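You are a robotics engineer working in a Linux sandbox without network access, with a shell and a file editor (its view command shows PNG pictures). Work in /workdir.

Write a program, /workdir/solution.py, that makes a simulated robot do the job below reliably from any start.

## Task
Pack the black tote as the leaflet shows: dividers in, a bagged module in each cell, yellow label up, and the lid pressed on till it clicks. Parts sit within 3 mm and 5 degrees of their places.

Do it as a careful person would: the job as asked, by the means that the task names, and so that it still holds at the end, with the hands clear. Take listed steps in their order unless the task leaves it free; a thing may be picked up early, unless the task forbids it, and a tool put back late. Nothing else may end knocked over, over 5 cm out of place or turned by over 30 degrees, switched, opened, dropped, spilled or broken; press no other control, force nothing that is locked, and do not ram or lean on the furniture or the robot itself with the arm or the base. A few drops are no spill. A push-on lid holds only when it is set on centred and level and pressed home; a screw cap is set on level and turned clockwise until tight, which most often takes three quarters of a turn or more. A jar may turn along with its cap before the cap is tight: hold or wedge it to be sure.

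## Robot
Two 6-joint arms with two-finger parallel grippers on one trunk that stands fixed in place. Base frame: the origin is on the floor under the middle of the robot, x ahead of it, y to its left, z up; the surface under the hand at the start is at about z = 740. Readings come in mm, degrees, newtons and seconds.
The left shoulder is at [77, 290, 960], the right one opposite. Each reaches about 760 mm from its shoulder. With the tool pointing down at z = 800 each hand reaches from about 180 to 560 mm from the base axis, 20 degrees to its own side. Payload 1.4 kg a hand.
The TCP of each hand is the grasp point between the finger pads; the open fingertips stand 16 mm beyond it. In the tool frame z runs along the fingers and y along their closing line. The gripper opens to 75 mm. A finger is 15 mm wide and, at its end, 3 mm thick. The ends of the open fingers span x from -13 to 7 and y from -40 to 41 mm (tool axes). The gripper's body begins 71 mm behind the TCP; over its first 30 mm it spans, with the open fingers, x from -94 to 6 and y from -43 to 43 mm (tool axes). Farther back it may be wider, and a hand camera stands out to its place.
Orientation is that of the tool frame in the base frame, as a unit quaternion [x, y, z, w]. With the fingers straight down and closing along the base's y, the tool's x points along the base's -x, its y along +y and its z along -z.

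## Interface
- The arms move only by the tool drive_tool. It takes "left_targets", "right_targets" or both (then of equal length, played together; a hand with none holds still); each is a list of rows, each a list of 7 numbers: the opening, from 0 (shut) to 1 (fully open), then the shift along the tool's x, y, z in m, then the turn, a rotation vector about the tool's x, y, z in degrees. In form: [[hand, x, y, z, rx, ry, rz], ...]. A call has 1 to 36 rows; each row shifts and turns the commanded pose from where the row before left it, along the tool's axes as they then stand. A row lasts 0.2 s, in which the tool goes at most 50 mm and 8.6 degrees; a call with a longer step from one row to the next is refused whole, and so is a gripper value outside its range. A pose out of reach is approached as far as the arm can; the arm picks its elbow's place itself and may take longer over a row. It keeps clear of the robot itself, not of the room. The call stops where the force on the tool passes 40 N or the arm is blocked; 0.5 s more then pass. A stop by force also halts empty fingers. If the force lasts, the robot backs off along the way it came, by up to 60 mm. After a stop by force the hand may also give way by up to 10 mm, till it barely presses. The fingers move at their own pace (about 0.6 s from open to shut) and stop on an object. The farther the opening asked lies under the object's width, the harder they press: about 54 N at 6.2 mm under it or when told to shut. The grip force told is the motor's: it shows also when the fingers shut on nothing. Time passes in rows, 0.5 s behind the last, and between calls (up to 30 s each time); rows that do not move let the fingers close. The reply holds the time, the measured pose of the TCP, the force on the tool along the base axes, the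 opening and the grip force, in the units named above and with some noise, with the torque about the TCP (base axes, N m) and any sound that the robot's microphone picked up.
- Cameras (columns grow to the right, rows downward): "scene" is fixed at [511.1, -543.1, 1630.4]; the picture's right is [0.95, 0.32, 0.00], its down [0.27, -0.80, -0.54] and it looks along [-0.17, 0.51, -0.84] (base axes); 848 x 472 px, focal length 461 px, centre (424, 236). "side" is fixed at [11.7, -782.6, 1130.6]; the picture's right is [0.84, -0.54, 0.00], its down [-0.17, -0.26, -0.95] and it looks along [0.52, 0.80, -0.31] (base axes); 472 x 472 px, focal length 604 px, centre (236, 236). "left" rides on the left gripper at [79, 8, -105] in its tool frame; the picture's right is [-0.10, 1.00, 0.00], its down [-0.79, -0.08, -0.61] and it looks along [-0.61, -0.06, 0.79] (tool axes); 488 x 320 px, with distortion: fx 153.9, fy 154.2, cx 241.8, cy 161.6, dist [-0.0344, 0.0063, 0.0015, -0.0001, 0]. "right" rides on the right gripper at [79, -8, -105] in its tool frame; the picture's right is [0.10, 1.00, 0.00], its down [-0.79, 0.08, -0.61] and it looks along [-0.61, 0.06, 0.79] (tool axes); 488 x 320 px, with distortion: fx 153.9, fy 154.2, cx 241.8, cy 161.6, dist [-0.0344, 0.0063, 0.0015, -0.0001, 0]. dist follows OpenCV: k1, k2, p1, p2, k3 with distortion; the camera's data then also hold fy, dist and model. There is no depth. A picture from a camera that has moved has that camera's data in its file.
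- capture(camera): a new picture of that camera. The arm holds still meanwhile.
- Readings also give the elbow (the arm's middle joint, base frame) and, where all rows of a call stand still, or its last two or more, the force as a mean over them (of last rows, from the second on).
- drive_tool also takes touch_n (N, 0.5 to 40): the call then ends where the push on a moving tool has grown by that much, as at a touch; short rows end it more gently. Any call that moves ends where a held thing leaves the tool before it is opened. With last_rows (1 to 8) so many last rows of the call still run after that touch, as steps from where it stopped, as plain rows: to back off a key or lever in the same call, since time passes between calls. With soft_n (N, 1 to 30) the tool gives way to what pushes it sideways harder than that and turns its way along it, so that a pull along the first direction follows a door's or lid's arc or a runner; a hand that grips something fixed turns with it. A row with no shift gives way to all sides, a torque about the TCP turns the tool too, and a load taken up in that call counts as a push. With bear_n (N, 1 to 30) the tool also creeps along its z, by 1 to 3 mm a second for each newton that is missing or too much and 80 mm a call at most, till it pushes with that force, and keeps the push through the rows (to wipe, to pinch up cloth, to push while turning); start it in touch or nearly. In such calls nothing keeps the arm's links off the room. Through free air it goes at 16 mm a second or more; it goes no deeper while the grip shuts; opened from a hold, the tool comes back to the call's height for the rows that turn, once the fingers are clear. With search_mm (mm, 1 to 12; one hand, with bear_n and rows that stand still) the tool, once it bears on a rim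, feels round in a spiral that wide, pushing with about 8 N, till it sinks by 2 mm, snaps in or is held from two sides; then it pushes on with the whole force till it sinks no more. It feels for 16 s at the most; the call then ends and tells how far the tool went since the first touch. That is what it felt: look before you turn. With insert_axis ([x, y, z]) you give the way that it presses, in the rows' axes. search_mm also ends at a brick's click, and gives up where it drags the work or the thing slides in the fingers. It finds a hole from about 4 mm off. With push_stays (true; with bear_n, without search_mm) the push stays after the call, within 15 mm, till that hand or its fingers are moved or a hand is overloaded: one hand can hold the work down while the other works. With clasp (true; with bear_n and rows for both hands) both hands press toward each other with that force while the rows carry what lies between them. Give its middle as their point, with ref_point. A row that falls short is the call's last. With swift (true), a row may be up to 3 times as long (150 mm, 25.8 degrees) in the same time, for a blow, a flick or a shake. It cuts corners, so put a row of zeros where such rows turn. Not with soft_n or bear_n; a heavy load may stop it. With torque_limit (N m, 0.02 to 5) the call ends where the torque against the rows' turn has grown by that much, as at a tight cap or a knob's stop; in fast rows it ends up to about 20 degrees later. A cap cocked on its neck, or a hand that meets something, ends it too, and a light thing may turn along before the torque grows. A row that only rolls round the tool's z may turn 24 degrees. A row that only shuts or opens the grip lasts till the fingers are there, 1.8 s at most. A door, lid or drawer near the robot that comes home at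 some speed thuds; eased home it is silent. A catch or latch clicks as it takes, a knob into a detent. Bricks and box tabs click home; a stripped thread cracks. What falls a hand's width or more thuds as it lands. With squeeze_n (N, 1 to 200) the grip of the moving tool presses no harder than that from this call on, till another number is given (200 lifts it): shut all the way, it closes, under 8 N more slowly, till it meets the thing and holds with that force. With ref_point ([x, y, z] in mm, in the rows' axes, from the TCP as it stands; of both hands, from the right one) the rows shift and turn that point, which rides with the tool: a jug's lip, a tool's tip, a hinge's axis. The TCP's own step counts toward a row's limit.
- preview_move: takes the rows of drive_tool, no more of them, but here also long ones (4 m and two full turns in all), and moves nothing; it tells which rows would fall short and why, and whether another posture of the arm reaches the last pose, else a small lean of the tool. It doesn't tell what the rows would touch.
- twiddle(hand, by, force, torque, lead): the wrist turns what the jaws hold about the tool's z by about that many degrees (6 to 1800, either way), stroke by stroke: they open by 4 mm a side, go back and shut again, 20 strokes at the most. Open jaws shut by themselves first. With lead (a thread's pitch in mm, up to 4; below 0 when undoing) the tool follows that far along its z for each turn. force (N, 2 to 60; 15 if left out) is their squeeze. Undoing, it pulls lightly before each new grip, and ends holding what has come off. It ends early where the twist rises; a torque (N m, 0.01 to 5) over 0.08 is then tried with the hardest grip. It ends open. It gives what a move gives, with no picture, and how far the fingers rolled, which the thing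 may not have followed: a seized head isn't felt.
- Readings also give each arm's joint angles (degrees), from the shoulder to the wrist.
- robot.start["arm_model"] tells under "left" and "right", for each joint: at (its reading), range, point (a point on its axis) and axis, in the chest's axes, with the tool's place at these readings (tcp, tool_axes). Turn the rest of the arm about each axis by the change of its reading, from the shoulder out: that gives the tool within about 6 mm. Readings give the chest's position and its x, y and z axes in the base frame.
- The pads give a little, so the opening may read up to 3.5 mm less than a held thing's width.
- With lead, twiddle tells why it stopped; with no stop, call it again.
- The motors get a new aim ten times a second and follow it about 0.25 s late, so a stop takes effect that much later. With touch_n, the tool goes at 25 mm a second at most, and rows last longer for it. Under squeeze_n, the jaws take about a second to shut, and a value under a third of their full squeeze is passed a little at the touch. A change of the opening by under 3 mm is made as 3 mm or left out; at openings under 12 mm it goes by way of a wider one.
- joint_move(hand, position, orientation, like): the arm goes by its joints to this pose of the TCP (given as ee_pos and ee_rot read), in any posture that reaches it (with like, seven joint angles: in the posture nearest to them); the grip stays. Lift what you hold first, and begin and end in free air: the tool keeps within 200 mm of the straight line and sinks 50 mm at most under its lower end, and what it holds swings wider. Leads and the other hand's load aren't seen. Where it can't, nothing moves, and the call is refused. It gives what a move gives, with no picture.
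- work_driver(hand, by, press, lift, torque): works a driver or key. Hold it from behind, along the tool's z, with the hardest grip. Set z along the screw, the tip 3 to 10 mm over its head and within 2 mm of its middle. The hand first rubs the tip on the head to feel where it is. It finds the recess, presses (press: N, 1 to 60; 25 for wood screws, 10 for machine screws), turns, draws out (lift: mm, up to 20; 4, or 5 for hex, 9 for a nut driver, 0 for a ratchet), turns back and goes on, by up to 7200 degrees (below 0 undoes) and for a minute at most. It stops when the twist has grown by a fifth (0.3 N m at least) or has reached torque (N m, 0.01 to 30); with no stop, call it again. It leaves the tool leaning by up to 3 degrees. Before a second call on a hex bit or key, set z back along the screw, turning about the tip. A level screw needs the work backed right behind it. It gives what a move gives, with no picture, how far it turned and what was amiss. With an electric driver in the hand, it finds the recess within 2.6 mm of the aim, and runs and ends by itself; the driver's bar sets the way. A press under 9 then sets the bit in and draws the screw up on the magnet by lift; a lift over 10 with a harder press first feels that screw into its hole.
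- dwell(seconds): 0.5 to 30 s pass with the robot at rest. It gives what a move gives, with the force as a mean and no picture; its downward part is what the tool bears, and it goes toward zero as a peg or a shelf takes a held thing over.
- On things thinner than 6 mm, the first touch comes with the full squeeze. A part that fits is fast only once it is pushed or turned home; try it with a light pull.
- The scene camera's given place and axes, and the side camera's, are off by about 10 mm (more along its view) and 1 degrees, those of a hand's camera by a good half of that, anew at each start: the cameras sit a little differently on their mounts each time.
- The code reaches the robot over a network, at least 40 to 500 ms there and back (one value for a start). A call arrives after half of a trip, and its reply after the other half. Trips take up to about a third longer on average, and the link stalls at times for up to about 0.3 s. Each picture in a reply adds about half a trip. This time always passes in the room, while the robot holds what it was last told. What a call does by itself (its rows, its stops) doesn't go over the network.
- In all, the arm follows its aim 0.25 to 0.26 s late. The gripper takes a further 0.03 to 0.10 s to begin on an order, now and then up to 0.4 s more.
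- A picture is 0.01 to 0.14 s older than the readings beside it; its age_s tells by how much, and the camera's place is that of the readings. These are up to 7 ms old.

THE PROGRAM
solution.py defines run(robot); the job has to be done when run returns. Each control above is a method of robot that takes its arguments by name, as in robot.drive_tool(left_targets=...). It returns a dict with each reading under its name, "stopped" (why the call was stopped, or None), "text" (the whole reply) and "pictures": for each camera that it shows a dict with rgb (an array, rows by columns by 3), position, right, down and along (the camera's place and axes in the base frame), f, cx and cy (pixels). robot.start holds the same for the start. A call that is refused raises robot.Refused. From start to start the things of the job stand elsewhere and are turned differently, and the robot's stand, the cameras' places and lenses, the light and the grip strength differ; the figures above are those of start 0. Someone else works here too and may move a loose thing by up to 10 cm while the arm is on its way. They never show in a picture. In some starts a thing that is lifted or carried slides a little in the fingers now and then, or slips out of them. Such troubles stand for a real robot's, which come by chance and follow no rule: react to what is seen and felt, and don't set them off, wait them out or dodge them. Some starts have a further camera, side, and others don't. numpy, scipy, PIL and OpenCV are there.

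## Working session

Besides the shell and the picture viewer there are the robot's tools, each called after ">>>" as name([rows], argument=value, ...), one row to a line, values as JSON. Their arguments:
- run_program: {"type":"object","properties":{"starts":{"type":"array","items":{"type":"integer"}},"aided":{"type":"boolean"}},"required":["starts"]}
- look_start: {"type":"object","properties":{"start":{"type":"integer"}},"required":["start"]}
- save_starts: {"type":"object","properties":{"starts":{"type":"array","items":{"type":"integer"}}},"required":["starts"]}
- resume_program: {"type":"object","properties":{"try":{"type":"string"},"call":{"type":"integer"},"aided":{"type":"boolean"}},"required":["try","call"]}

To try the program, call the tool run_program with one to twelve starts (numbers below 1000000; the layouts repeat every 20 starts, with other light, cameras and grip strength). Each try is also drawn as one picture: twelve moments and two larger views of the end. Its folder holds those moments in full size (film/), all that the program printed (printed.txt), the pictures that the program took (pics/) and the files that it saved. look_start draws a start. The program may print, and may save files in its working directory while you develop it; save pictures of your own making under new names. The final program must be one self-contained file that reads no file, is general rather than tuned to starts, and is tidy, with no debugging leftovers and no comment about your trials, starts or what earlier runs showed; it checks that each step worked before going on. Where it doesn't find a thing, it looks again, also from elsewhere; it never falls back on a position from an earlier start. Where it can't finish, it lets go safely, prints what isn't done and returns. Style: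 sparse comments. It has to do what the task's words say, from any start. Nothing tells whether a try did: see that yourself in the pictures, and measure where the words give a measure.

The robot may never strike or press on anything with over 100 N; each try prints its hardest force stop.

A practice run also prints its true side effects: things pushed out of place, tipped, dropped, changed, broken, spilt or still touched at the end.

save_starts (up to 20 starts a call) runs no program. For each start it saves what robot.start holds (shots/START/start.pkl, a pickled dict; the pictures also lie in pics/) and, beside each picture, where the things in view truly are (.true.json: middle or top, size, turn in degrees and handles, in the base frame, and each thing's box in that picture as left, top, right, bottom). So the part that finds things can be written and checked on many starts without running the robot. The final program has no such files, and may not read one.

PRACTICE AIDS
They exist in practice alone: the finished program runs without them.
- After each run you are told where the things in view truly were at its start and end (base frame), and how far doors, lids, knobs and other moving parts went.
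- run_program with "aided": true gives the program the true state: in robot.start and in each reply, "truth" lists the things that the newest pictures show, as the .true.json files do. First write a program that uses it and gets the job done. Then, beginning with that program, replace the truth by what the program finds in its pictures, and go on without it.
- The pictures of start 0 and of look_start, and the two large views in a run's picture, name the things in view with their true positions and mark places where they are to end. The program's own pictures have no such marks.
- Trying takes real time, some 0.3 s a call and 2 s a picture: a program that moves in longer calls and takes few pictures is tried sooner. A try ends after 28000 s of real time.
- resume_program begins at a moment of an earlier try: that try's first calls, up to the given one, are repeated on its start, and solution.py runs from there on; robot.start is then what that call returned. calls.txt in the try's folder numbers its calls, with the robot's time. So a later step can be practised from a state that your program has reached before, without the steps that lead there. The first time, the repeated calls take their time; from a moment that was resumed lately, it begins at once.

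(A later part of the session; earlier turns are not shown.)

```bash
cd /workdir && cat src/a_head.py src/b_kinematics.py src/c_shapes.py src/c_things.py
```

```text
"""Packs the transit tote: short divider, three long dividers, eight bagged modules, lid."""
import collections
import functools
import itertools
import re

import cv2
import numpy as np
from scipy.spatial import ConvexHull
from scipy.spatial.transform import Rotation

TABLE = 740.0
SIDE = {'left': 1, 'right': -1}


# ---------------------------------------------------------------- poses (4 x 4, mm and degrees)

def pose(p=(0, 0, 0), rot=(0, 0, 0)):
    T = np.eye(4)
    T[:3, :3] = rot if np.ndim(rot) == 2 else Rotation.from_rotvec(rot, degrees=True).as_matrix()
    T[:3, 3] = p
    return T


def shift(x=0.0, y=0.0, z=0.0):
    return pose((x, y, z))


def turn(x=0.0, y=0.0, z=0.0):
    return pose(rot=(x, y, z))


def inv(T):
    return pose(-T[:3, :3].T @ T[:3, 3], T[:3, :3].T)


def apply(T, points):
    return np.asarray(points, float) @ T[:3, :3].T + T[:3, 3]


def twist(T):
    """Shift and rotation vector of a pose, as six numbers."""
    return np.r_[T[:3, 3], Rotation.from_matrix(T[:3, :3]).as_rotvec(degrees=True)]


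def lever(T):
    """Turns a small twist of a frame into that of one fixed at T in it."""
    back, arm = T[:3, :3].T, np.radians(np.cross(np.eye(3), T[:3, 3]).T)
    return np.block([[back, back @ arm], [0 * back, back]])


def yaw_of(T):
    return np.degrees(np.arctan2(T[1, 0], T[0, 0]))


def unit(v):
    return v / np.maximum(np.linalg.norm(v, axis=-1, keepdims=True), 1e-9)


DOWN = turn(y=180)



def camera_pose(picture):
    axes = np.array([picture['right'], picture['down'], picture['along']]).T
    return pose(picture['position'], Rotation.from_matrix(axes).as_matrix())


# ---------------------------------------------------------------- arm geometry

LOW = np.array([-148.0, -88, 31, -88, 2, -118])  # the elbow is kept from going straight
HIGH = np.array([173.0, 118, 175, 88, 178, 118])
UPPER_ARM, FOREARM, BEND = 264.0, np.hypot(245, 60), np.degrees(np.arctan2(60, 245))


def forward(side, q):
    """The tool's pose at these joint angles, and its twist for one degree of each joint."""
    points = np.array([[60, 0, 960], [80, 0, 960], [80, 0, 1224], [325, 0, 1284], [325, 0, 1210], [325, 0, 1210.0]])
    points[:, 1] = 300 * side
    axes = np.array([[0, 0, -side], [0, 1, 0], [0, 1, 0], [0, 1, 0], [side, 0, 0], [0, 0, side]], float)
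    chain = np.eye(4)
    for j, angle in enumerate(q - np.array([0, 0, 90, 90, 90, 0])):
        step = shift(*points[j]) @ turn(*axes[j] * angle) @ shift(*-points[j])
        points[j], axes[j] = apply(chain, points[j]), chain[:3, :3] @ axes[j]
        chain = chain @ step
    T = chain @ shift(281, 300 * side, 1043.7) @ DOWN
    moves = np.radians(np.cross(axes, T[:3, 3] - points))
    return T, np.hstack([moves @ T[:3, :3], axes @ T[:3, :3]]).T


def inverse(side, T):
    """Joint angles for one or many poses. Beyond the arm's length the elbow's angle goes on falling."""
    x, y, z = T[..., :3, 0], T[..., :3, 1], T[..., :3, 2]
    wrist = T[..., :3, 3] - 44 * x - 166.3 * z - [60, 300 * side, 960]
    heading = np.arctan2(wrist[..., 1], wrist[..., 0])
    out = np.stack([np.cos(heading), np.sin(heading), 0 * heading], -1)
    tilt = np.arctan2((z * out).sum(-1), -z[..., 2])
    u = (wrist * out).sum(-1) - 20 - 74 * np.sin(tilt)
    w = wrist[..., 2] + 74 * np.cos(tilt)
    cosine = (u * u + w * w - UPPER_ARM ** 2 - FOREARM ** 2) / (2 * UPPER_ARM * FOREARM)
    elbow = np.arccos(np.clip(cosine, -1, 1))
    shoulder = np.arctan2(u, w) - np.arctan2(FOREARM * np.sin(elbow), UPPER_ARM + FOREARM * np.cos(elbow))
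    axis = out * np.cos(tilt)[..., None] + np.sin(tilt)[..., None] * [0, 0, 1]
    q = np.degrees(np.stack([-side * heading, shoulder, elbow - np.maximum(cosine - 1, 0), np.pi - tilt - shoulder - elbow,
                             side * np.arcsin(np.cross(out, z)[..., 2]),
                             side * np.arctan2(-(y * axis).sum(-1), -(x * axis).sum(-1))], -1))
    return q + [0, 0, BEND, -BEND, 90, 0]


def leeway_of(q):
    """Degrees left to the nearest joint limit."""
    return np.minimum(q - LOW, HIGH - q).min(-1)

# ---------------------------------------------------------------- shapes

class Solid:
    """A convex body of one colour. Its outline is fitted to pictures unless it is only in the way."""

    def __init__(self, points, colour, outline=True, opaque=True):
        hull = ConvexHull(points)
        self.colour, self.outline, self.opaque = colour, outline, opaque
        self.points = hull.points[hull.vertices]
        self.middle = self.points.mean(0)
        self.radius = np.linalg.norm(self.points - self.middle, axis=1).max()
        self.planes, face = np.unique(hull.equations.round(5) + 0.0, axis=0, return_inverse=True)
        face = face.ravel()
        edges = [(*np.delete(corners, k), face[i], face[j])
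                 for i, corners in enumerate(hull.simplices)
                 for k, j in enumerate(hull.neighbors[i]) if face[i] < face[j]]
        edges = np.array(edges)
        self.ends, self.faces = hull.points[edges[:, :2]], edges[:, 2:]

    def silhouette(self, eye):
        front = self.planes[:, :3] @ eye + self.planes[:, 3] > 0
        return self.ends[front[self.faces[:, 0]] != front[self.faces[:, 1]]]

    def facing(self, eye):
        """Whether a flat solid on a body's face is seen from outside, and not edge on."""
        axis = np.ptp(self.points, axis=0).argmin()
        return unit(eye - self.middle)[axis] * np.sign(self.middle[axis]) > 0.25

    def cone(self, eye):
        """A ray can meet it only if it gets this far toward its middle."""
        clear = np.sum((self.middle - eye) ** 2) - self.radius ** 2
        return np.sqrt(clear) if clear > 0 else -np.inf

    def depth(self, eye, rays):
        """How far along each ray it is entered; infinite where it is missed."""
        gap = self.planes[:, :3] @ eye + self.planes[:, 3]
        rate = rays @ self.planes[:, :3].T
        t = -gap / np.where(np.abs(rate) < 1e-9, 1e-9, rate)
        near = np.where(rate < 0, t, -np.inf).max(1)
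        far = np.where(rate >= 0, t, np.inf).min(1)
        return np.where((near < far) & (far > 0), np.maximum(near, 0), np.inf)

    def distance(self, points):
        return (points @ self.planes[:, :3].T + self.planes[:, 3]).max(-1)


def corners(xs, ys, zs):
    xs, ys, zs = [(-v, v) if np.isscalar(v) else v for v in (xs, ys, zs)]
    return np.array(list(itertools.product(xs, ys, zs)), float)


def box(xs, ys, zs, colour, **options):
    return Solid(corners(xs, ys, zs), colour, **options)


class Thing:
    """Solids at a place in the room, or in the frame of a parent: a holder, the tote or a hand."""

    def __init__(self, name='', solids=(), parent=None, place=np.eye(4), leeway=(1, 1, 0, 0, 0, 0.6)):
        self.name, self.solids, self.parent, self.place = name, solids, parent, place
        self.leeway = np.array(leeway, float)

    @property
    def T(self):
        return self.place if self.parent is None else self.parent.T @ self.place

    def nudge(self, step):
        self.place = self.place @ pose(step[:3], step[3:])


def moved(solids, T):
    return [Solid(apply(T, s.points), s.colour, s.outline, s.opaque) for s in solids]


def card(length):
    points = np.vstack([corners(length / 2, 1.5, (22, 52)), corners(length / 2 - 3.5, 1.5, (0,))])
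    return [Solid(points, 'card'), box(length / 2, 1.5, (51.99, 52.05), 'card top')]


def bagged_module(radius=4.3):
    cut = 0.29 * radius
    insets = [*itertools.permutations((0, radius, radius)), *itertools.permutations((cut, cut, radius))]
    points = np.vstack([corners(39 - a, 10.5 - b, (c, 58 - c)) for a, b, c in set(insets)])
    labels = [box(21.8, 5.0, (57.99, 58.05), 'label')] + [box(22, (10.49 * s, 10.55 * s), (38.8, 51.4), 'label') for s in (1, -1)]
    return [Solid(points, 'bag')] + labels


@functools.lru_cache(64)
def finger_pair(gap):
    # z, thickness, back edge's x, inner face's y
    sections = [(16, 2.6, -3.2, 0), (4.6, 5.3, -13, -0.2), (-8.8, 7.4, -25.4, 0.5), (-42.8, 21.3, -57.5, 3), (-64, 27, -75, 3)]
    solids = []
    for side in (1, -1):
        rings = [corners((back, 6.7), side * (gap / 2 + np.array([inner, thick])), (z,)) for z, thick, back, inner in sections]
        solids += [Solid(np.vstack(pair), 'finger', outline=k < 3) for k, pair in enumerate(zip(rings, rings[1:]))]
    return solids


# Origins lie in the middle of the underside, with x along the length.
FLOOR, CARD_TOP, RIB_TOP, RIM = TABLE + np.array([7, 59, 62, 71])
TOTE = ([box(92.3, 63.3, (18, 70.6), 'black', opaque=False), box(42.8, (63.49, 63.55), (31.6, 48.7), 'label')]
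        + [box((89.5 * s, 92.2 * s), 63.2, (3, 70.5), 'black', outline=False) for s in (1, -1)]
        + [box(92.2, (60.5 * s, 63.2 * s), (3, 70.5), 'black', outline=False) for s in (1, -1)]
        + [box(92.2, 63.2, (3, 6.5), 'black', outline=False)])
NEST = [box(108.2, 79, (0, 3), 'grey')]
LID = [box(96, 67, (0, 12), 'blue'), box(30, 6, (12, 37), 'blue', outline=False)]
CARD_HOLDER = [box(70, 74, (0, 6), 'grey')] + [box((36 * s, 50 * s), 62, (6, 22), 'grey', outline=False) for s in (1, -1)]
BAG_HOLDER = [box(101, 101, (0, 5), 'black')] + [box(95, (y - 14, y + 14), (5, 15), 'black', outline=False) for y in (-81, -27, 27, 81)]
MODULE = bagged_module()
PALM = [box((-94, 9), 52, (-105, -62), 'finger'), box((-80, -8), 36, (-200, -100), 'finger')]
CAMERA = [box((62, 98), 26, (-125, -88), 'finger')]
```

```bash
cd /workdir && cat src/d_vision.py src/e_belief.py
```

```text
# ---------------------------------------------------------------- pictures

NOISE = 60 * np.eye(3)


def ramp(x, low, high):
    return np.clip((x - low) / (high - low), 0, 1)


def colour_maps(rgb):
    """How much each pixel looks like each material, from 0 to 1. The gripper's housing gives the neutral grey."""
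    neutral = rgb[-35:, 225:262].mean((0, 1)) + 4
    smooth = (cv2.GaussianBlur(rgb, (0, 0), 0.6) + 4) * neutral[1] / neutral
    r, g, b = np.moveaxis(smooth, 2, 0)
    red, blue = np.log(r / g), np.log(b / g)
    mat = ramp(-red, 0.25, 0.55) * ramp(-blue, -0.25, -0.12)
    light = smooth.mean(2) / (np.median(g[mat > 0.9]) if (mat > 0.9).sum() > 500 else 90.0)
    yellow = ramp(-blue, 0.55, 0.8) * ramp(red, -0.2, -0.05) * ramp(-red, -0.5, -0.35) * ramp(light, 0.5, 0.8)
    pink = ramp(red, 0.12, 0.3) * ramp(red + blue, 0.0, 0.2) * ramp(-red, -1.1, -0.85)
    card = ramp(red - blue, 0.08, 0.28) * ramp(-blue, 0.03, 0.14) * ramp(-red - blue, -0.15, -0.03) * (1 - yellow)
    plain = ramp(-np.abs(red), -0.34, -0.1) * ramp(-np.abs(blue), -0.32, -0.14) * (1 - card)
    by_label = cv2.dilate(yellow, np.ones((7, 7)))
    return {
        'black': plain * ramp(-light, -1.6, -1.2),
        'grey': plain * ramp(light, 0.85, 1.15),
        'finger': ramp(-np.abs(red + 0.06), -0.45, -0.2) * ramp(-np.abs(blue), -0.3, -0.12) * ramp(-light, -1.7, -0.8) * (1 - card),
        'blue': ramp(blue, 0.17, 0.4) * ramp(-red, 0.0, 0.15),
        'card': card * (1 - by_label),
        'bag': np.minimum(1, pink + yellow + card * by_label),
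        'card top': card * (1 - by_label) * ramp(np.log(light), -0.9, 0.5),
        'label': yellow,
    }


class View:
    """The newest picture of a hand's camera; it holds till that arm moves."""

    def __init__(self, picture, camera):
        self.camera = camera
        self.focal = np.array([picture['f'], picture.get('fy', picture['f'])], float)
        self.centre = np.array([picture['cx'], picture['cy']], float)
        self.dist = np.array(picture.get('dist', np.zeros(5)), float)
        self.rgb = picture['rgb'].astype(np.float32)
        self.size = np.array(self.rgb.shape[1::-1])
        self.maps = colour_maps(self.rgb)
        self.hidden = {}

    @property
    def T(self):
        return self.camera.T

    def pixels(self, local):
        xy = local[..., :2] / np.maximum(local[..., 2:], 1e-3)
        x, y = xy[..., 0], xy[..., 1]
        k1, k2, p1, p2, k3 = self.dist
        r2 = np.minimum(x * x + y * y, 6.0)
        radial = 1 + r2 * (k1 + r2 * (k2 + r2 * k3))
        bent = np.stack([x * radial + 2 * p1 * np.clip(x * y, -3, 3) + p2 * r2 * (1 + 2 * x * x / (x * x + y * y + 1e-9)),
                         y * radial + 2 * p2 * np.clip(x * y, -3, 3) + p1 * r2 * (1 + 2 * y * y / (x * x + y * y + 1e-9))], -1)
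        return bent * self.focal + self.centre - 0.5

    def slopes(self, local):
        return np.stack([self.pixels(local + 0.01 * axis) - self.pixels(local) for axis in np.eye(3)], -1) * 100

    def project(self, points):
        return self.pixels(apply(inv(self.T), points))

    def rays(self, uv):
        local = np.ones(uv.shape[:-1] + (3,))
        local[..., :2] = (uv - self.centre) / self.focal
        for _ in range(4):
            local[..., :2] += (uv - self.pixels(local)) / self.focal
        return unit(local) @ self.T[:3, :3].T

    def on_plane(self, uv, z):
        rays, eye = self.rays(np.asarray(uv, float)), self.T[:3, 3]
        return eye + rays * ((z - eye[2]) / np.minimum(rays[..., 2:], -1e-3))

    def sample(self, image, uv, outside=0.0):
        flat = uv.reshape(-1, 2).astype(np.float32)
        rows = -(-len(flat) // 1000) + 1
        grid = np.resize(flat if len(flat) else np.zeros((1, 2), np.float32), (rows, 1000, 2))
        values = cv2.remap(image, grid, None, cv2.INTER_LINEAR, borderValue=(outside,) * 3)
        return values.reshape(rows * 1000, -1)[:len(flat)].reshape(uv.shape[:-1] + image.shape[2:])

    def covered(self, uv, thing=None):
        return self.sample(self.hidden[thing is not None and thing.parent is self.camera.parent], uv, 1.0) > 0.05

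    def hide(self, solids, T, margin, in_hand=False):
        """Leaves out what these solids cover: for things in the room and, if asked, for those in the hand."""
        mask = np.zeros(self.rgb.shape[:2], np.uint8)
        for solid in solids:
            local = apply(inv(self.T) @ T, solid.ends)
            local = np.linspace(local[:, 0], local[:, 1], 6).reshape(-1, 3)
            uv = self.pixels(local[local[:, 2] > 5]).clip(-3000, 3000)
            if len(uv) > 2:
                cv2.fillConvexPoly(mask, cv2.convexHull(uv.round().astype(np.int32)), 1)
        disc = cv2.getStructuringElement(cv2.MORPH_ELLIPSE, (2 * margin + 1,) * 2)
        for key in {False, in_hand}:
            self.hidden[key] = np.maximum(self.hidden[key], cv2.dilate(mask, disc))

    def cast(self, uv, things):
        """The colour and the distance of what the model shows at these pixels."""
        rays, colours = self.rays(uv), np.full(len(uv), '', object)
        nearest = np.full(len(uv), np.inf)
        for thing in things:
            back = inv(thing.T)
            eye, local = apply(back, self.T[:3, 3]), rays @ back[:3, :3].T
            for solid in thing.solids:
                near = np.flatnonzero(local @ (solid.middle - eye) > solid.cone(eye))
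                if solid.opaque and len(near):
                    depth = solid.depth(eye, local[near])
                    colours[near[depth < nearest[near]]] = solid.colour
                    nearest[near] = np.minimum(nearest[near], depth)
        return colours, nearest


def outline(view, thing, things, spacing=3.0):
    """Points on the thing's visible outline, with outward normals in the picture."""
    eye, to_camera = apply(inv(thing.T), view.T[:3, 3]), inv(view.T) @ thing.T
    points, normals, colours = [np.zeros((0, 3))], [np.zeros((0, 2))], []
    for solid in thing.solids:
        if not solid.outline or solid.colour == 'label' and not solid.facing(eye):
            continue
        for a, b in solid.silhouette(eye):
            line = np.linspace(a, b, 24)
            local = apply(to_camera, line)
            uv = view.pixels(local)
            seen = (local[:, 2] > 10) & (np.abs(uv - view.size / 2) < view.size / 2 + 30).all(1)
            run = np.r_[0, np.cumsum(np.linalg.norm(np.diff(uv, axis=0), axis=1) * (seen[1:] & seen[:-1]))]
            if run[-1] < spacing:
                continue
            count = int(run[-1] / spacing)
            share = np.interp((np.arange(count) + 0.5) * run[-1] / count, run, np.linspace(0, 1, 24))
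            p = a + share[:, None] * (b - a)
            uv = view.pixels(apply(to_camera, p))
            along = unit(view.pixels(apply(to_camera, p + unit(b - a) * 0.1)) - uv)
            normal = along[:, ::-1] * [1, -1]
            inward = view.pixels(apply(to_camera, p + unit(solid.middle - p) * 0.1)) - uv
            points.append(p)
            normals.append(normal * -np.sign((normal * inward).sum(1, keepdims=True)))
            colours += [solid.colour] * count
    points, normals, colours = np.vstack(points), np.vstack(normals), np.array(colours, object)
    local = apply(to_camera, points)
    uv = view.pixels(local)
    keep = ~view.covered(uv + 3 * normals, thing) & ~view.covered(uv - 2 * normals, thing)
    points, normals, colours, uv = points[keep], normals[keep], colours[keep], uv[keep]
    distance = np.linalg.norm(local[keep], axis=1)
    _, inner = view.cast(uv - 0.3 * normals, things)
    beside, outer = view.cast(uv + 1.5 * normals, things)
    beyond, _ = view.cast(uv + 3.5 * normals, things)
    alike = np.array([a.startswith(own) or b.startswith(own) for a, b, own in zip(beside, beyond, colours)], bool)
    keep = (inner > distance - 6) & (outer > distance - 4) & ~alike
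    return points[keep], normals[keep], colours[keep]


def find_edges(view, thing, uv, normals, colours, reach):
    """Where along each normal the colour ends (pixels), and how clearly."""
    steps = np.arange(-reach - 3, reach + 3.1, 0.5)
    along = normals[:, ::-1] * [1, -1]
    grid = (uv[:, None, None] + steps[None, :, None, None] * normals[:, None, None]
            + np.array([-1.0, 0.0, 1.0])[None, None, :, None] * along[:, None, None])
    member = np.zeros(grid.shape[:2])
    for colour in set(colours):
        member[colours == colour] = view.sample(view.maps[colour], grid[colours == colour]).mean(2)
    n = len(steps) - 12
    inner = sum(member[:, k:k + n] for k in (2, 3, 4)) / 3
    outer = sum(member[:, k:k + n] for k in (8, 9, 10)) / 3
    blocked = view.covered(grid[:, :, 1], thing)
    score = (inner - outer) * ~(blocked[:, 2:2 + n] | blocked[:, 10:10 + n])
    best = np.argmax(score * (1 - 0.4 * (steps[6:-6] / reach) ** 2), 1)
    rows = np.arange(len(uv))
    window = view.sample(view.rgb, grid).mean(2)[rows[:, None], best[:, None] + np.arange(13)]
    inside, outside = window[:, 1:3].mean(1), window[:, 10:12].mean(1)
    # the mix of channels that tells the two sides apart best, however each is shaded
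    noise = NOISE + 0.06 * (inside[:, :, None] * inside[:, None] + outside[:, :, None] * outside[:, None])
    axis = np.linalg.solve(noise, (outside - inside)[..., None])[..., 0]
    rise = np.maximum(np.diff((window * axis[:, None]).sum(2), axis=1), 0)
    rise = np.maximum(rise - 0.35 * rise.max(1, keepdims=True), 0) + 1e-9
    fine = rise @ (np.arange(12) - 5.5) / rise.sum(1) / 2
    return steps[6 + best] + fine, ramp(score[rows, best], 0.2, 0.5)


def contrast(view, uv, normals, colours):
    """For each point of many guessed outlines, how much more of its colour lies inside than outside."""
    score = np.zeros(uv.shape[:-1], np.float32)
    for colour in set(colours):
        own = colours == colour
        for across, sign in ((-1, 1), (-0.5, 1), (0.5, -1), (1, -1)):
            score[:, own] += sign / 2 * view.sample(view.maps[colour], uv[:, own] + across * normals[own])
    return score


def best_shift(views, thing, things, shifts, spread):
    """The shift, along the room's axes, that best lays the thing's outline on the ends of its colours."""
    score, count = np.zeros(len(shifts)), 0
    for view in views:
        points, normals, colours = outline(view, thing, things, 4.0)
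        points = apply(thing.T, points)
        normals = normals * np.maximum(1.5, spread * view.focal[0] / np.linalg.norm(points - view.T[:3, 3], axis=1))[:, None]
        score, count = score + contrast(view, view.project(points + shifts[:, None]), normals, colours).sum(1), count + len(points)
    best = np.argmax(score - 1e-3 * np.linalg.norm(shifts, axis=1))
    return score[best] / (count + 5), shifts[best]


def patches(view, colour, z, radius, known, count):
    """Places at height z with a patch of this colour and size that no known thing accounts for."""
    cell = radius / 8
    grid = np.stack(np.meshgrid(np.arange(120, 760, cell), np.arange(-640, 640, cell), [z], indexing='ij'), -1)[:, :, 0]
    uv = view.project(grid)
    value = view.sample(view.maps[colour], uv) * ~view.covered(uv)
    lit = value > 0.2
    value[lit] *= view.cast(uv[lit], known)[0] == ''
    score = cv2.GaussianBlur(value, (0, 0), 5) - cv2.GaussianBlur(value, (0, 0), 12)
    peaks = np.argwhere((score == cv2.dilate(score, np.ones((11, 11)))) & (score > 0.05))
    return [grid[i, j] for i, j in sorted(peaks, key=lambda peak: -score[tuple(peak)])[:count]]


def overlap(view, thing, things, colour):
    """The share of the thing's visible area of this colour that the picture bears out, and that area (pixels)."""
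    uv = view.project(apply(thing.T, np.vstack([solid.points for solid in thing.solids])))
    low, high = np.clip(uv.min(0), 0, view.size), np.clip(uv.max(0), 0, view.size)
    step = max(1.0, np.sqrt(np.prod(high - low) / 4000))
    uv = np.mgrid[low[0]:high[0]:step, low[1]:high[1]:step].reshape(2, -1).T
    uv = uv[~view.covered(uv, thing)]
    colours, depth = view.cast(uv, [thing])
    uv, depth = uv[colours == colour], depth[colours == colour]
    uv = uv[view.cast(uv, things)[1] > depth - 0.01]
    return view.sample(view.maps[colour], uv).sum() / max(len(uv), 1), len(uv) * step ** 2


# ---------------------------------------------------------------- estimation

class Belief:
    """One covariance over all that is estimated: six numbers for each member, along its own axes."""

    def __init__(self):
        self.members, self.cov = [], np.zeros((0, 0))

    def columns(self, *members):
        return np.concatenate([6 * self.members.index(member) + np.arange(6) for member in members])

    def add(self, member, sigma):
        if member not in self.members:
            self.members.append(member)
            self.cov = np.pad(self.cov, (0, 6))
        self.fade(member, 0.0, sigma)

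    def drop(self, member):
        own = self.columns(member)
        self.cov = np.delete(np.delete(self.cov, own, 0), own, 1)
        self.members.remove(member)

    def fade(self, member, kept, sigma):
        own = self.columns(member)
        self.cov[own] *= kept
        self.cov[:, own] *= kept
        self.cov[own, own] += np.square(sigma)

    def save(self):
        return list(self.members), [member.place for member in self.members], self.cov.copy()

    def restore(self, saved):
        self.members, self.cov = list(saved[0]), saved[2].copy()
        for member, place in zip(*saved[:2]):
            member.place = place

    def spread(self, thing):
        """The thing's twist along its own axes for each estimated number."""
        rates = np.zeros((6, len(self.cov)))
        if isinstance(thing, Arm):
            from_shoulder = lever(inv(thing.shoulder.place) @ thing.T)
            rates[:, self.columns(thing.sag, thing.offsets, thing.shoulder)] = np.hstack([np.eye(6), thing.jacobian, from_shoulder])
        elif thing is not None:
            rates = lever(thing.place) @ self.spread(thing.parent)
            if thing in self.members:
                rates[:, self.columns(thing)] = np.eye(6)
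        return rates

    def motion(self, view, thing, points):
        """Where a thing's points lie before a camera, and how they move with each estimated number."""
        to_camera = inv(view.T) @ thing.T
        local = apply(to_camera, points)
        rates = lever(inv(to_camera)) @ self.spread(thing) - self.spread(view.camera)
        return local, rates[:3] + np.radians(np.cross(local[:, None], np.eye(3))) @ rates[3:]

    def misses(self, view, thing, points, normals, target):
        """Pixels from an outline to the edges, and their rates for each estimated number."""
        to_camera = inv(view.T) @ thing.T
        local = apply(to_camera, points)
        slope = (normals[:, None] @ view.slopes(local))[:, 0]
        rates = lever(inv(to_camera)) @ self.spread(thing) - self.spread(view.camera)
        return ((target - view.pixels(local)) * normals).sum(1), np.hstack([slope, np.radians(np.cross(local, slope))]) @ rates

    def align(self, view, things, step=3.5):
        """Where the picture is too unsure for the edge fit, tries out the three ways in which it is most so."""
        outlines = [outline(view, thing, things, 5.0) for thing in things]
        moves = [self.motion(view, thing, marks[0]) for thing, marks in zip(things, outlines)]
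        local, rates, _, normals, colours = map(np.concatenate, (*zip(*moves), *zip(*outlines)))
        if len(local) < 20:
            return
        values, vectors = np.linalg.eigh(self.cov)
        root = vectors * np.sqrt(np.maximum(values, 0))
        _, pixels, ways = np.linalg.svd((view.slopes(local) @ rates).reshape(-1, len(root)) @ root, full_matrices=False)
        pixels, ways = pixels[:3] / np.sqrt(len(local)), root @ ways[:3].T
        if pixels[0] < step:
            return
        counts = np.minimum(3.2 * pixels / step, [15, 10, 5]).astype(int)
        guesses = corners(*[np.arange(-n, n + 1) * max(step / size, 3.2 / (n + 1)) for n, size in zip(counts, pixels)])
        score = []
        for some in np.array_split(guesses, len(guesses) // 500 + 1):
            uv = view.pixels(local + np.moveaxis(rates @ ways @ some.T, 2, 0))
            score.extend((contrast(view, uv, 5 * normals, colours) * ~view.covered(uv)).mean(1) - 0.004 * (some ** 2).sum(1))
        trust = (counts > 0) / (1 + (0.7 * step / pixels) ** 2)
        log('align', pixels, guesses[np.argmax(score)], max(score), len(local))  # dev
        self.nudge(ways @ (trust * guesses[np.argmax(score)]))
        self.cov = self.cov - ways * trust @ ways.T

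    def nudge(self, step):
        for member, own in zip(self.members, step.reshape(-1, 6)):
            member.nudge(own)

    def fit(self, pairs, things):
        """Corrects all members till, for each pair of a view and a thing, the outline lies on the picture's edges.

        Gives for each thing, and for each view of the room, how many points of outline were met and how many are in view.
        """
        saved, one = self.save(), np.eye(len(self.cov))
        step, normal, reaches, tally = np.zeros(len(one)), 0 * one, {}, {}
        while not reaches or max(reaches.values()) > 2:
            marks = {}
            for pair in pairs:
                view, thing = pair
                if tally.get(pair) == (0, 0):
                    continue
                points, normals, colours = outline(view, thing, things)
                if len(points) < 4:
                    reaches[pair], tally[pair] = 2, (0, 0)
                    continue
                uv = view.project(apply(thing.T, points))
                if pair in reaches:
                    reaches[pair] = max(2, int(0.65 * reaches[pair]))
                else:
                    rates = self.misses(view, thing, points, normals, uv)[1]
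                    reaches[pair] = int(np.clip(3 + 2.5 * np.sqrt((rates @ self.cov * rates).sum(1).mean()), 3, 22))
                offset, weight = find_edges(view, thing, uv, normals, colours, reaches[pair])
                marks[pair] = points, normals, uv + offset[:, None] * normals, weight
            for tightness in (0.5, 0.25, 0.15):
                normal, pull = 0 * one, np.zeros(len(one))
                for pair, (points, normals, target, weight) in marks.items():
                    miss, rates = self.misses(*pair, points, normals, target)
                    scale = max(0.5, tightness * reaches[pair])
                    trust = weight / (1 + (miss / scale) ** 2) ** 2 / (2 * scale) ** 2 / (1 + weight.sum() / 80)
                    normal += rates.T @ (rates * trust[:, None])
                    pull += rates.T @ (trust * miss)
                    tally[pair] = int(((weight > 0.3) & (np.abs(miss) < 1.2)).sum()), len(miss)
                step = self.cov @ np.linalg.solve(one + normal @ self.cov, pull + normal @ step)
                self.restore(saved)
                self.nudge(step)
        self.cov = np.linalg.solve(one + self.cov @ normal, self.cov)
        self.cov = (self.cov + self.cov.T) / 2
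        found = collections.defaultdict(lambda: np.zeros(2, int))
        for (view, thing), counts in tally.items():
            found[thing] += counts
            if not isinstance(thing.parent, Arm):
                found[view] += counts
        return found


def share(found):
    return found[0] / max(found[1], 12)
```

```bash
cd /workdir && cat src/f_arm.py src/g_scene.py
```

```text
# ---------------------------------------------------------------- arms

class Offsets:
    """What the joints truly have beyond their readings."""

    def __init__(self):
        self.place = np.zeros(6)

    def nudge(self, step):
        self.place = self.place + step


class Arm:
    """Moves a tool to true poses, by way of what has been learnt of its readings' errors."""

    SAG = np.array([1.6, 1.6, 1.6, 0.4, 0.4, 0.4])
    PLAY = np.array([0.4, 0.4, 0.3, 0.08, 0.08, 0.08])

    def __init__(self, robot, hand, belief):
        self.robot, self.hand, self.side, self.belief = robot, hand, SIDE[hand], belief
        self.offsets, self.sag, self.camera = Offsets(), Thing(), Thing(parent=self)
        self.fingers = Thing('fingers', parent=self)
        self.nominal = shift(60, 300 * self.side, 960)
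        self.shoulder, self.slack = Thing(place=self.nominal), np.zeros(6)
        self.opening, self.held, self.width, self.other, self.clicked = 1.0, None, 0, None, False
        belief.add(self.shoulder, [7, 5, 6, 0.5, 1.4, 0.5])
        belief.add(self.offsets, [1.0, 1.5, 1.0, 2.3, 1.6, 2.6])
        belief.add(self.sag, self.SAG)
        belief.add(self.camera, [4, 4, 6, 0.5, 0.5, 0.5])
        self.q = self.angles(robot.start)
        self.note(robot.start)
        self.aimed = self.read
        self.mount = self.camera.place = inv(self.read) @ camera_pose(robot.start['pictures'][hand])

    def angles(self, reply):
        return np.delete(reply[self.hand + '_joint angles'], 2)

    def note(self, reply):
        self.reply = reply
        self.read = pose(reply[self.hand + '_ee_pos'], Rotation.from_quat(reply[self.hand + '_ee_rot']).as_matrix())
        self.gap = reply[self.hand + '_finger_gap']
        self.force = np.array(reply[self.hand + '_force'])
        travel = np.linalg.norm(self.angles(reply) - self.q)
        self.slack[0] = np.clip(self.slack[0] - (self.angles(reply) - self.q)[0], -0.11, 0.11)
        self.q = self.angles(reply)
        if travel > 0.15:
            kept = np.exp(-travel / 120)
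            self.sag.place = pose(*(kept * twist(self.sag.place)).reshape(2, 3))
            self.belief.fade(self.sag, kept, np.hypot(self.SAG * np.sqrt(1 - kept ** 2), self.PLAY))
        self.bare, self.solved = inv(forward(self.side, self.q)[0]), None
        self.fingers.solids = finger_pair(self.gap)

    @property
    def T(self):
        if self.solved is not self.offsets.place:
            self.solved = self.offsets.place
            self.chain, self.jacobian = forward(self.side, self.q + self.solved + self.slack)
        return self.shoulder.place @ inv(self.nominal) @ self.read @ self.bare @ self.chain @ self.sag.place

    def joints_for(self, T):
        T = self.nominal @ inv(self.shoulder.place) @ T @ inv(self.sag.place)
        return inverse(self.side, T) - self.offsets.place - self.slack

    def margin(self, T):
        return leeway_of(self.joints_for(T))

    def lowest(self, T):
        """The height of the lowest corner of the hand and of what it holds."""
        points = [solid.points for solid in self.fingers.solids + CAMERA + PALM]
        if self.held:
            points.append(apply(self.held.place, self.held.solids[0].points))
        return apply(T, np.vstack(points))[:, 2].min()

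    def reading_for(self, T):
        return self.read @ self.bare @ forward(self.side, self.joints_for(T))[0]

    def drive(self, poses, gain=(0.4, 0.4, 0.2), **options):
        """Plays these readings as rows. Tells why the arm stopped early, if it did.

        Friction leaves the arm a little off its aim; the gain is the share of that which the next move makes up for.
        """
        steps = [twist(inv(a) @ b) for a, b in zip([self.aimed, *poses], poses)]
        rows = [[float(v) for v in (self.opening, *step[:3] / 1000, *step[3:])] for step in steps]
        elbow = self.q[2]
        for first in range(0, len(rows), 36):
            reply = self.robot.drive_tool(**{self.hand + '_targets': rows[first:first + 36]}, **options)
            self.note(reply)
            self.clicked |= bool(re.search('heard:.*(snap|click)', reply['text']))
            stop = reply['stopped'] or 'out of reach' in reply['text']
            if stop:
                break
        # to and from a stretched arm, the hand takes longer to get where it is read
        if min(elbow, self.q[2]) < 50 and abs(elbow - self.q[2]) > 5:
            self.note(self.robot.dwell(seconds=1))
        end = self.read if stop else poses[-1]
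        self.aimed = shift(*gain * (self.read - end)[:3, 3]) @ end @ turn(*gain[0] * twist(inv(end) @ self.read)[3:])
        return stop

    @property
    def behind(self):
        """How far the hand is kept above its aim."""
        return self.read[2, 3] - self.aimed[2, 3]

    def drawn_in(self, reading, margin):
        """A reading, moved toward the shoulder as far as it takes to keep the joints from their limits."""
        heading = np.radians(-self.side * inverse(self.side, reading)[0])
        options = np.repeat(reading[None], 200, 0)
        options[:, :2, 3] -= np.arange(200)[:, None] * [np.cos(heading), np.sin(heading)]
        return options[np.minimum(leeway_of(inverse(self.side, options)), margin).argmax()]

    def path(self, goals, step):
        """Straight lines for the grasp point, as far as the joints allow; nothing dips while the wrist turns."""
        poses = [self.aimed]
        for goal in goals:
            start, end = poses[-1], self.drawn_in(self.reading_for(goal), -1)
            q0, q1 = inverse(self.side, start), inverse(self.side, end)
            a, b = forward(self.side, q0)[0], forward(self.side, q1)[0]
            floor, margin = min(self.lowest(start), self.lowest(end)), min(leeway_of(q0), leeway_of(q1), 10) - 1
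            count = 1
            for _ in range(12):
                line = []
                for s in np.arange(1, count + 1) / count:
                    slip = (1 - s) * twist(inv(a) @ start)[3:] + s * twist(inv(b) @ end)[3:]
                    T = forward(self.side, q0 + s * (q1 - q0))[0] @ turn(*slip)
                    T[:3, 3] = (1 - s) * start[:3, 3] + s * end[:3, 3]
                    line.append(self.drawn_in(shift(z=max(0, floor - self.lowest(T))) @ T, margin))
                moves = np.array([twist(inv(u) @ v) for u, v in zip([start, *line], line)])
                excess = (np.linalg.norm(moves.reshape(-1, 2, 3), axis=2) / [step, min(8, step / 3)]).max()
                if excess <= 1:
                    break
                count = min(int(count * excess) + 1, 150)
            poses += line
        return poses[1:]

    def go(self, *goals, step=40, rest=0, **options):
        poses = self.path(goals, step)
        return self.drive(poses + poses[-1:] * max(rest, len(poses) > 4), **options)

    def settle(self, goal, within=0.7, tries=5):
        """Takes out what friction has left of the way to a pose."""
        for _ in range(tries):
            miss = twist(inv(self.T) @ goal)
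            if np.linalg.norm(miss * [1, 1, 0.6, 1.5, 1.5, 1.5]) < within or self.go(goal, step=20, gain=(0.6, 0.6, 0.6)):
                break

    def grip(self, gap, **options):
        self.opening = gap / 75
        self.drive([self.aimed] * 2, gain=(0, 0, 0), **options)

    def holds(self, width):
        return abs(self.gap - width + 0.8) < 1.8

    def picture(self):
        picture = self.robot.capture(camera=self.hand)['pictures'][self.hand]
        self.read = camera_pose(picture) @ inv(self.mount)
        return self.masked(View(picture, self.camera))

    def masked(self, view):
        view.hidden = {key: np.zeros(view.rgb.shape[:2], np.float32) for key in (False, True)}
        view.hide(PALM, self.T, 3, in_hand=True)
        view.hide(self.fingers.solids, self.T, 2)
        view.hide(self.other.fingers.solids + PALM + CAMERA, self.other.T, 3, in_hand=True)
        if self.held:
            view.hide(self.held.solids, self.held.T, 4)
        return view

    def find_fingers(self, views):
        """Learns from the fingers' outline, before any backgrounds, how the camera sits on the hand."""
        self.camera.place = self.mount
        across, axes = np.arange(-12, 12.1, 2), self.camera.T[:3, :3]
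        shifts = corners(across, across, np.arange(-27, 27.1, 3)) @ axes.T
        best = best_shift([self.masked(view) for view in views], self.fingers, [self.fingers], shifts, 1.5)[1]
        self.camera.place = self.mount @ shift(*-best @ axes)
        self.belief.add(self.camera, [2, 2, 4, 0.5, 0.5, 0.5])
        found = self.belief.fit([(self.masked(view), self.fingers) for view in views], [self.fingers])
        log('fingers', tuple(found[self.fingers]), twist(inv(self.mount) @ self.camera.place))  # dev
        return share(found[self.fingers]) > 0.55


# ---------------------------------------------------------------- what is where

STANDING, LEANING, LOOSE = (1, 1, 0.2, 0.4, 0.1, 0.8), (1, 1, 0.2, 2.5, 0.1, 0.6), (1, 1, 1, 1, 1, 1)
HALF_TURNS = (np.eye(4), turn(x=180))


class Part(Thing):
    """A thing to be packed: how deep, where along it and how hard it is gripped, and its play in the tote."""

    def __init__(self, name, solids, size, depth, offsets, squeeze, play, **where):
        super().__init__(name, solids, **where)
        self.size, self.play = np.array(size, float), np.array(play, float)
        self.length, self.thickness, self.height = size
        self.depth, self.offsets, self.squeeze = depth, offsets, squeeze
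        self.colour, self.middle = solids[0].colour, shift(z=self.height / 2)
        self.last_seen = None

    @property
    def centre(self):
        return (self.T @ self.middle)[:3, 3]


class Scene:
    def __init__(self, robot):
        self.belief = Belief()
        self.arms = [Arm(robot, hand, self.belief) for hand in SIDE]
        self.arms[0].other, self.arms[1].other = self.arms[::-1]
        self.nest = Thing('nest', NEST, leeway=np.zeros(6))
        self.tote = Thing('tote', TOTE, self.nest)
        self.lid = Part('lid', LID, (192, 12, 37), 20, (0,), 200, (1, 1, 0.5, 0.5, 0.3, 1))
        self.card_holder, self.bag_holder = Thing('divider holder', CARD_HOLDER), Thing('bag holder', BAG_HOLDER)
        self.short, *self.longs = [
            Part(name, card(length), (length, 3, 52), 18, (0, -28, 28, -45, 45, -62, 62)[:count], 200, (0.8, 0.4, 0.2, 0.5, 0.1, 0.25),
                 parent=self.card_holder, place=shift(0, y - 0.2, 6) @ turn(x=lean), leeway=LEANING)
            for name, length, count, y, lean in [('short divider', 119, 5, -54, 3.7)] + [('long divider', 177, 7, y, -3) for y in (-18, 18, 54)]]
        self.modules = [Part('module', MODULE, (78, 21, 58), 17, (0,), 40, (1.5, 1.5, 0.2, 0.4, 0.2, 2),
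                             parent=self.bag_holder, place=shift(x, y, 5), leeway=STANDING)
                        for x in (-52, 52) for y in (-81, -27, 27, 81)]
        self.all = [self.nest, self.tote, self.lid, self.card_holder, self.short, *self.longs, self.bag_holder, *self.modules]
        self.colours = {self.lid: 'blue', self.nest: 'black', self.card_holder: 'card', self.bag_holder: 'bag'}

    @property
    def known(self):
        return [thing for thing in self.all if thing in self.belief.members]

    @property
    def top(self):
        """The height of the highest thing on the table."""
        standing = [thing for thing in self.known if not isinstance(thing.parent, Arm)]
        return max([RIM] + [apply(thing.T, solid.points)[:, 2].max() for thing in standing for solid in thing.solids[:2]])

    def contents(self, base):
        inside = [thing for thing in self.all if thing.parent is base]
        return inside + [thing for holder in inside for thing in self.contents(holder)]

    def put(self, thing, parent, place, sigma):
        thing.parent, thing.place = parent, place
        self.belief.add(thing, sigma)

    def lodge(self, part, parent, place, leeway, doubt=1.0):
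        if isinstance(part.parent, Arm):
            part.parent.held = None
        part.leeway = np.array(leeway, float)
        self.put(part, parent, place, doubt * part.leeway)

    def take(self, part, arm, grasp, width):
        """The fingers have shut on a part: it lies flat between them, and is free to slide along them."""
        slip = twist(inv(arm.T) @ part.T @ grasp) * [1, 0, 1, 0, 1, 0]
        across = np.abs(grasp[:3, 1]) > 0.7
        self.lodge(part, arm, pose(slip[:3], slip[3:]) @ inv(grasp), np.r_[np.where(across, 0.1, 2), np.where(across, 2, 0.3)])
        arm.held, arm.width = part, width

    def lose(self, part):
        part.last_seen = part.centre
        self.lodge(part, None, part.T, LOOSE)
        self.belief.drop(part)

    def forget(self, thing):
        for member in {thing, *self.contents(thing)} & set(self.belief.members):
            self.belief.drop(member)

    def fit(self, views, fitted, others=None):
        fingers = [view.camera.parent.fingers for view in views]
        things = list(dict.fromkeys(fingers + fitted + (self.known if others is None else others)))
        return self.belief.fit([*zip(views, fingers), *itertools.product(views, fitted)], things)

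    def correct(self, views):
        for view in views if self.known else ():
            self.belief.align(view, self.known)
        return self.belief.save(), self.fit(views, self.known)

    def read(self, views):
        """Corrects all known things by these pictures, except those that they do not bear out."""
        for thing in self.known:
            self.belief.fade(thing, 1.0, 0.15 * thing.leeway)
        start = self.belief.save()
        prior, found = self.correct(views)
        doubtful = [view for view in views if found[view][1] > 20 and share(found[view]) < 0.6]
        if doubtful:
            first = self.belief.save()
            self.belief.restore(start)
            for view in doubtful:
                self.belief.fade(view.camera.parent.sag, 1.0, 4 * Arm.SAG)
            wider, again = self.correct(views)
            log('doubt', *[(tuple(found[view]), tuple(again[view])) for view in doubtful])  # dev
            if sum(share(again[view]) - share(found[view]) for view in doubtful) > 0.1:
                prior, found = wider, again
            else:
                self.belief.restore(first)
        for part in [arm.held for arm in self.arms if arm.held]:
            unmoved, slid = self.belief.save(), self.slid(views, part, 14 if share(found[part]) > 0.4 else 36)
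            if np.abs(twist(inv(part.place) @ slid)).max() > 1.5:
                before = part.place  # dev
                self.belief.restore(prior)
                self.put(part, part.parent, slid, part.leeway)
                wider, again = self.belief.save(), self.fit(views, self.known)
                if share(again[part]) > share(found[part]) + 0.03:
                    log('slid', twist(inv(before) @ part.place), tuple(found[part]), tuple(again[part]))  # dev
                    prior, found = wider, again
                else:
                    self.belief.restore(unmoved)
        sound = [thing for thing in self.known if share(found[thing]) > 0.3]
        if any(found[thing][0] > 5 for thing in self.known if thing not in sound):
            self.belief.restore(prior)
            found.update(self.fit(views, sound))
        return found

    def slid(self, views, part, span):
        """The place between the fingers that suits a held part best."""
        place, axes, guesses = part.place, part.parent.T[:3, :3], []
        steps = np.arange(-span, span + 0.1, 1 if span < 20 else 1.5)
        for angle in (0, *[sign * size for size in (2, 4, 7, 10, 14, 18, 22, 27, 32, 38, 44, 50) if size < 2 * span for sign in (1, -1)]):
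            part.place = turn(y=angle) @ place
            score, best = best_shift(views, part, self.known, corners(steps, (0,), steps) @ axes.T, 1.5)
            guesses.append((score - 0.001 * abs(angle), shift(*best @ axes) @ part.place))
        part.place = place
        return max(guesses, key=lambda guess: guess[0])[1]

    def landed(self, views, part):
        """Finds a part, which may have settled anywhere in its play, near its assumed place in the tote."""
        axes = part.T[:3, :3]
        heights = (0,) if part.colour == 'bag' else np.arange(-1, 9)
        shifts = corners(np.arange(-7, 7.1, 0.5), np.arange(-4, 4.1, 0.5), heights) @ axes.T
        place = part.place @ shift(*best_shift(views, part, self.known, shifts, 1.5)[1] @ axes)
        self.put(part, self.tote, place, np.maximum(part.play, 0 if part.colour == 'bag' else 1.5))
        return self.fit(views, self.known)

    def search(self, view, base, yaws=np.arange(0, 360, 7.5)):
        """Looks for a thing, with all that stands in it, anywhere in a picture. Gives its likeliest spot, if any."""
        inside, others = self.contents(base), self.known
        group = Thing('', base.solids + [solid for thing in inside for solid in moved(thing.solids, inv(base.T) @ thing.T)], base)
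        colour = self.colours[base]
        points = np.vstack([solid.points for solid in group.solids if solid.colour == colour])
        middle, radius = points.mean(0), np.sqrt(points[:, :2].var(0).sum())
        spots = patches(view, colour, TABLE + middle[2], max(40, 0.75 * radius), others, 2)
        steps, saved, guesses, outcomes = np.arange(-55, 56, 5), self.belief.save(), [], []
        for spot in spots:
            for yaw in yaws:
                base.place = shift(*spot) @ turn(z=yaw) @ shift(*-middle)
                score, best = best_shift([view], group, [group, *others], corners(steps, steps, (0,)), 5)
                guesses.append((score, shift(*best) @ base.place))
            if max(guess[0] for guess in guesses) > 0.5:
                break
        for _, place in sorted(guesses, key=lambda guess: -guess[0])[:4]:
            self.put(base, None, place, [20, 20, 0, 0, 0, 6])
            found = self.fit([view], [group], others)[group]
            filled = overlap(view, group, [group], colour)[0]
            framed = (np.abs(view.project(apply(base.T, points)) - view.size / 2) < view.size / 2).all(1).mean()
            outcomes.append((filled * found[0] / (found[1] + 15), framed, apply(base.T, middle), self.belief.save()))
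            self.belief.restore(saved)
        if not outcomes:
            return None
        score, framed, spot, state = max(outcomes, key=lambda outcome: outcome[0])
        log('search', base.name, score, framed, spot)  # dev
        if score > 0.45 and framed > 0.95:
            self.belief.restore(state)
            if base is self.nest and base.T[1, 0] < 0:
                self.put(base, None, base.place @ turn(z=180), [10, 10, 0, 0, 0, 3])
            for thing in inside:
                self.belief.add(thing, 0.7 * thing.leeway)
        return spot if score > 0.2 else None
```

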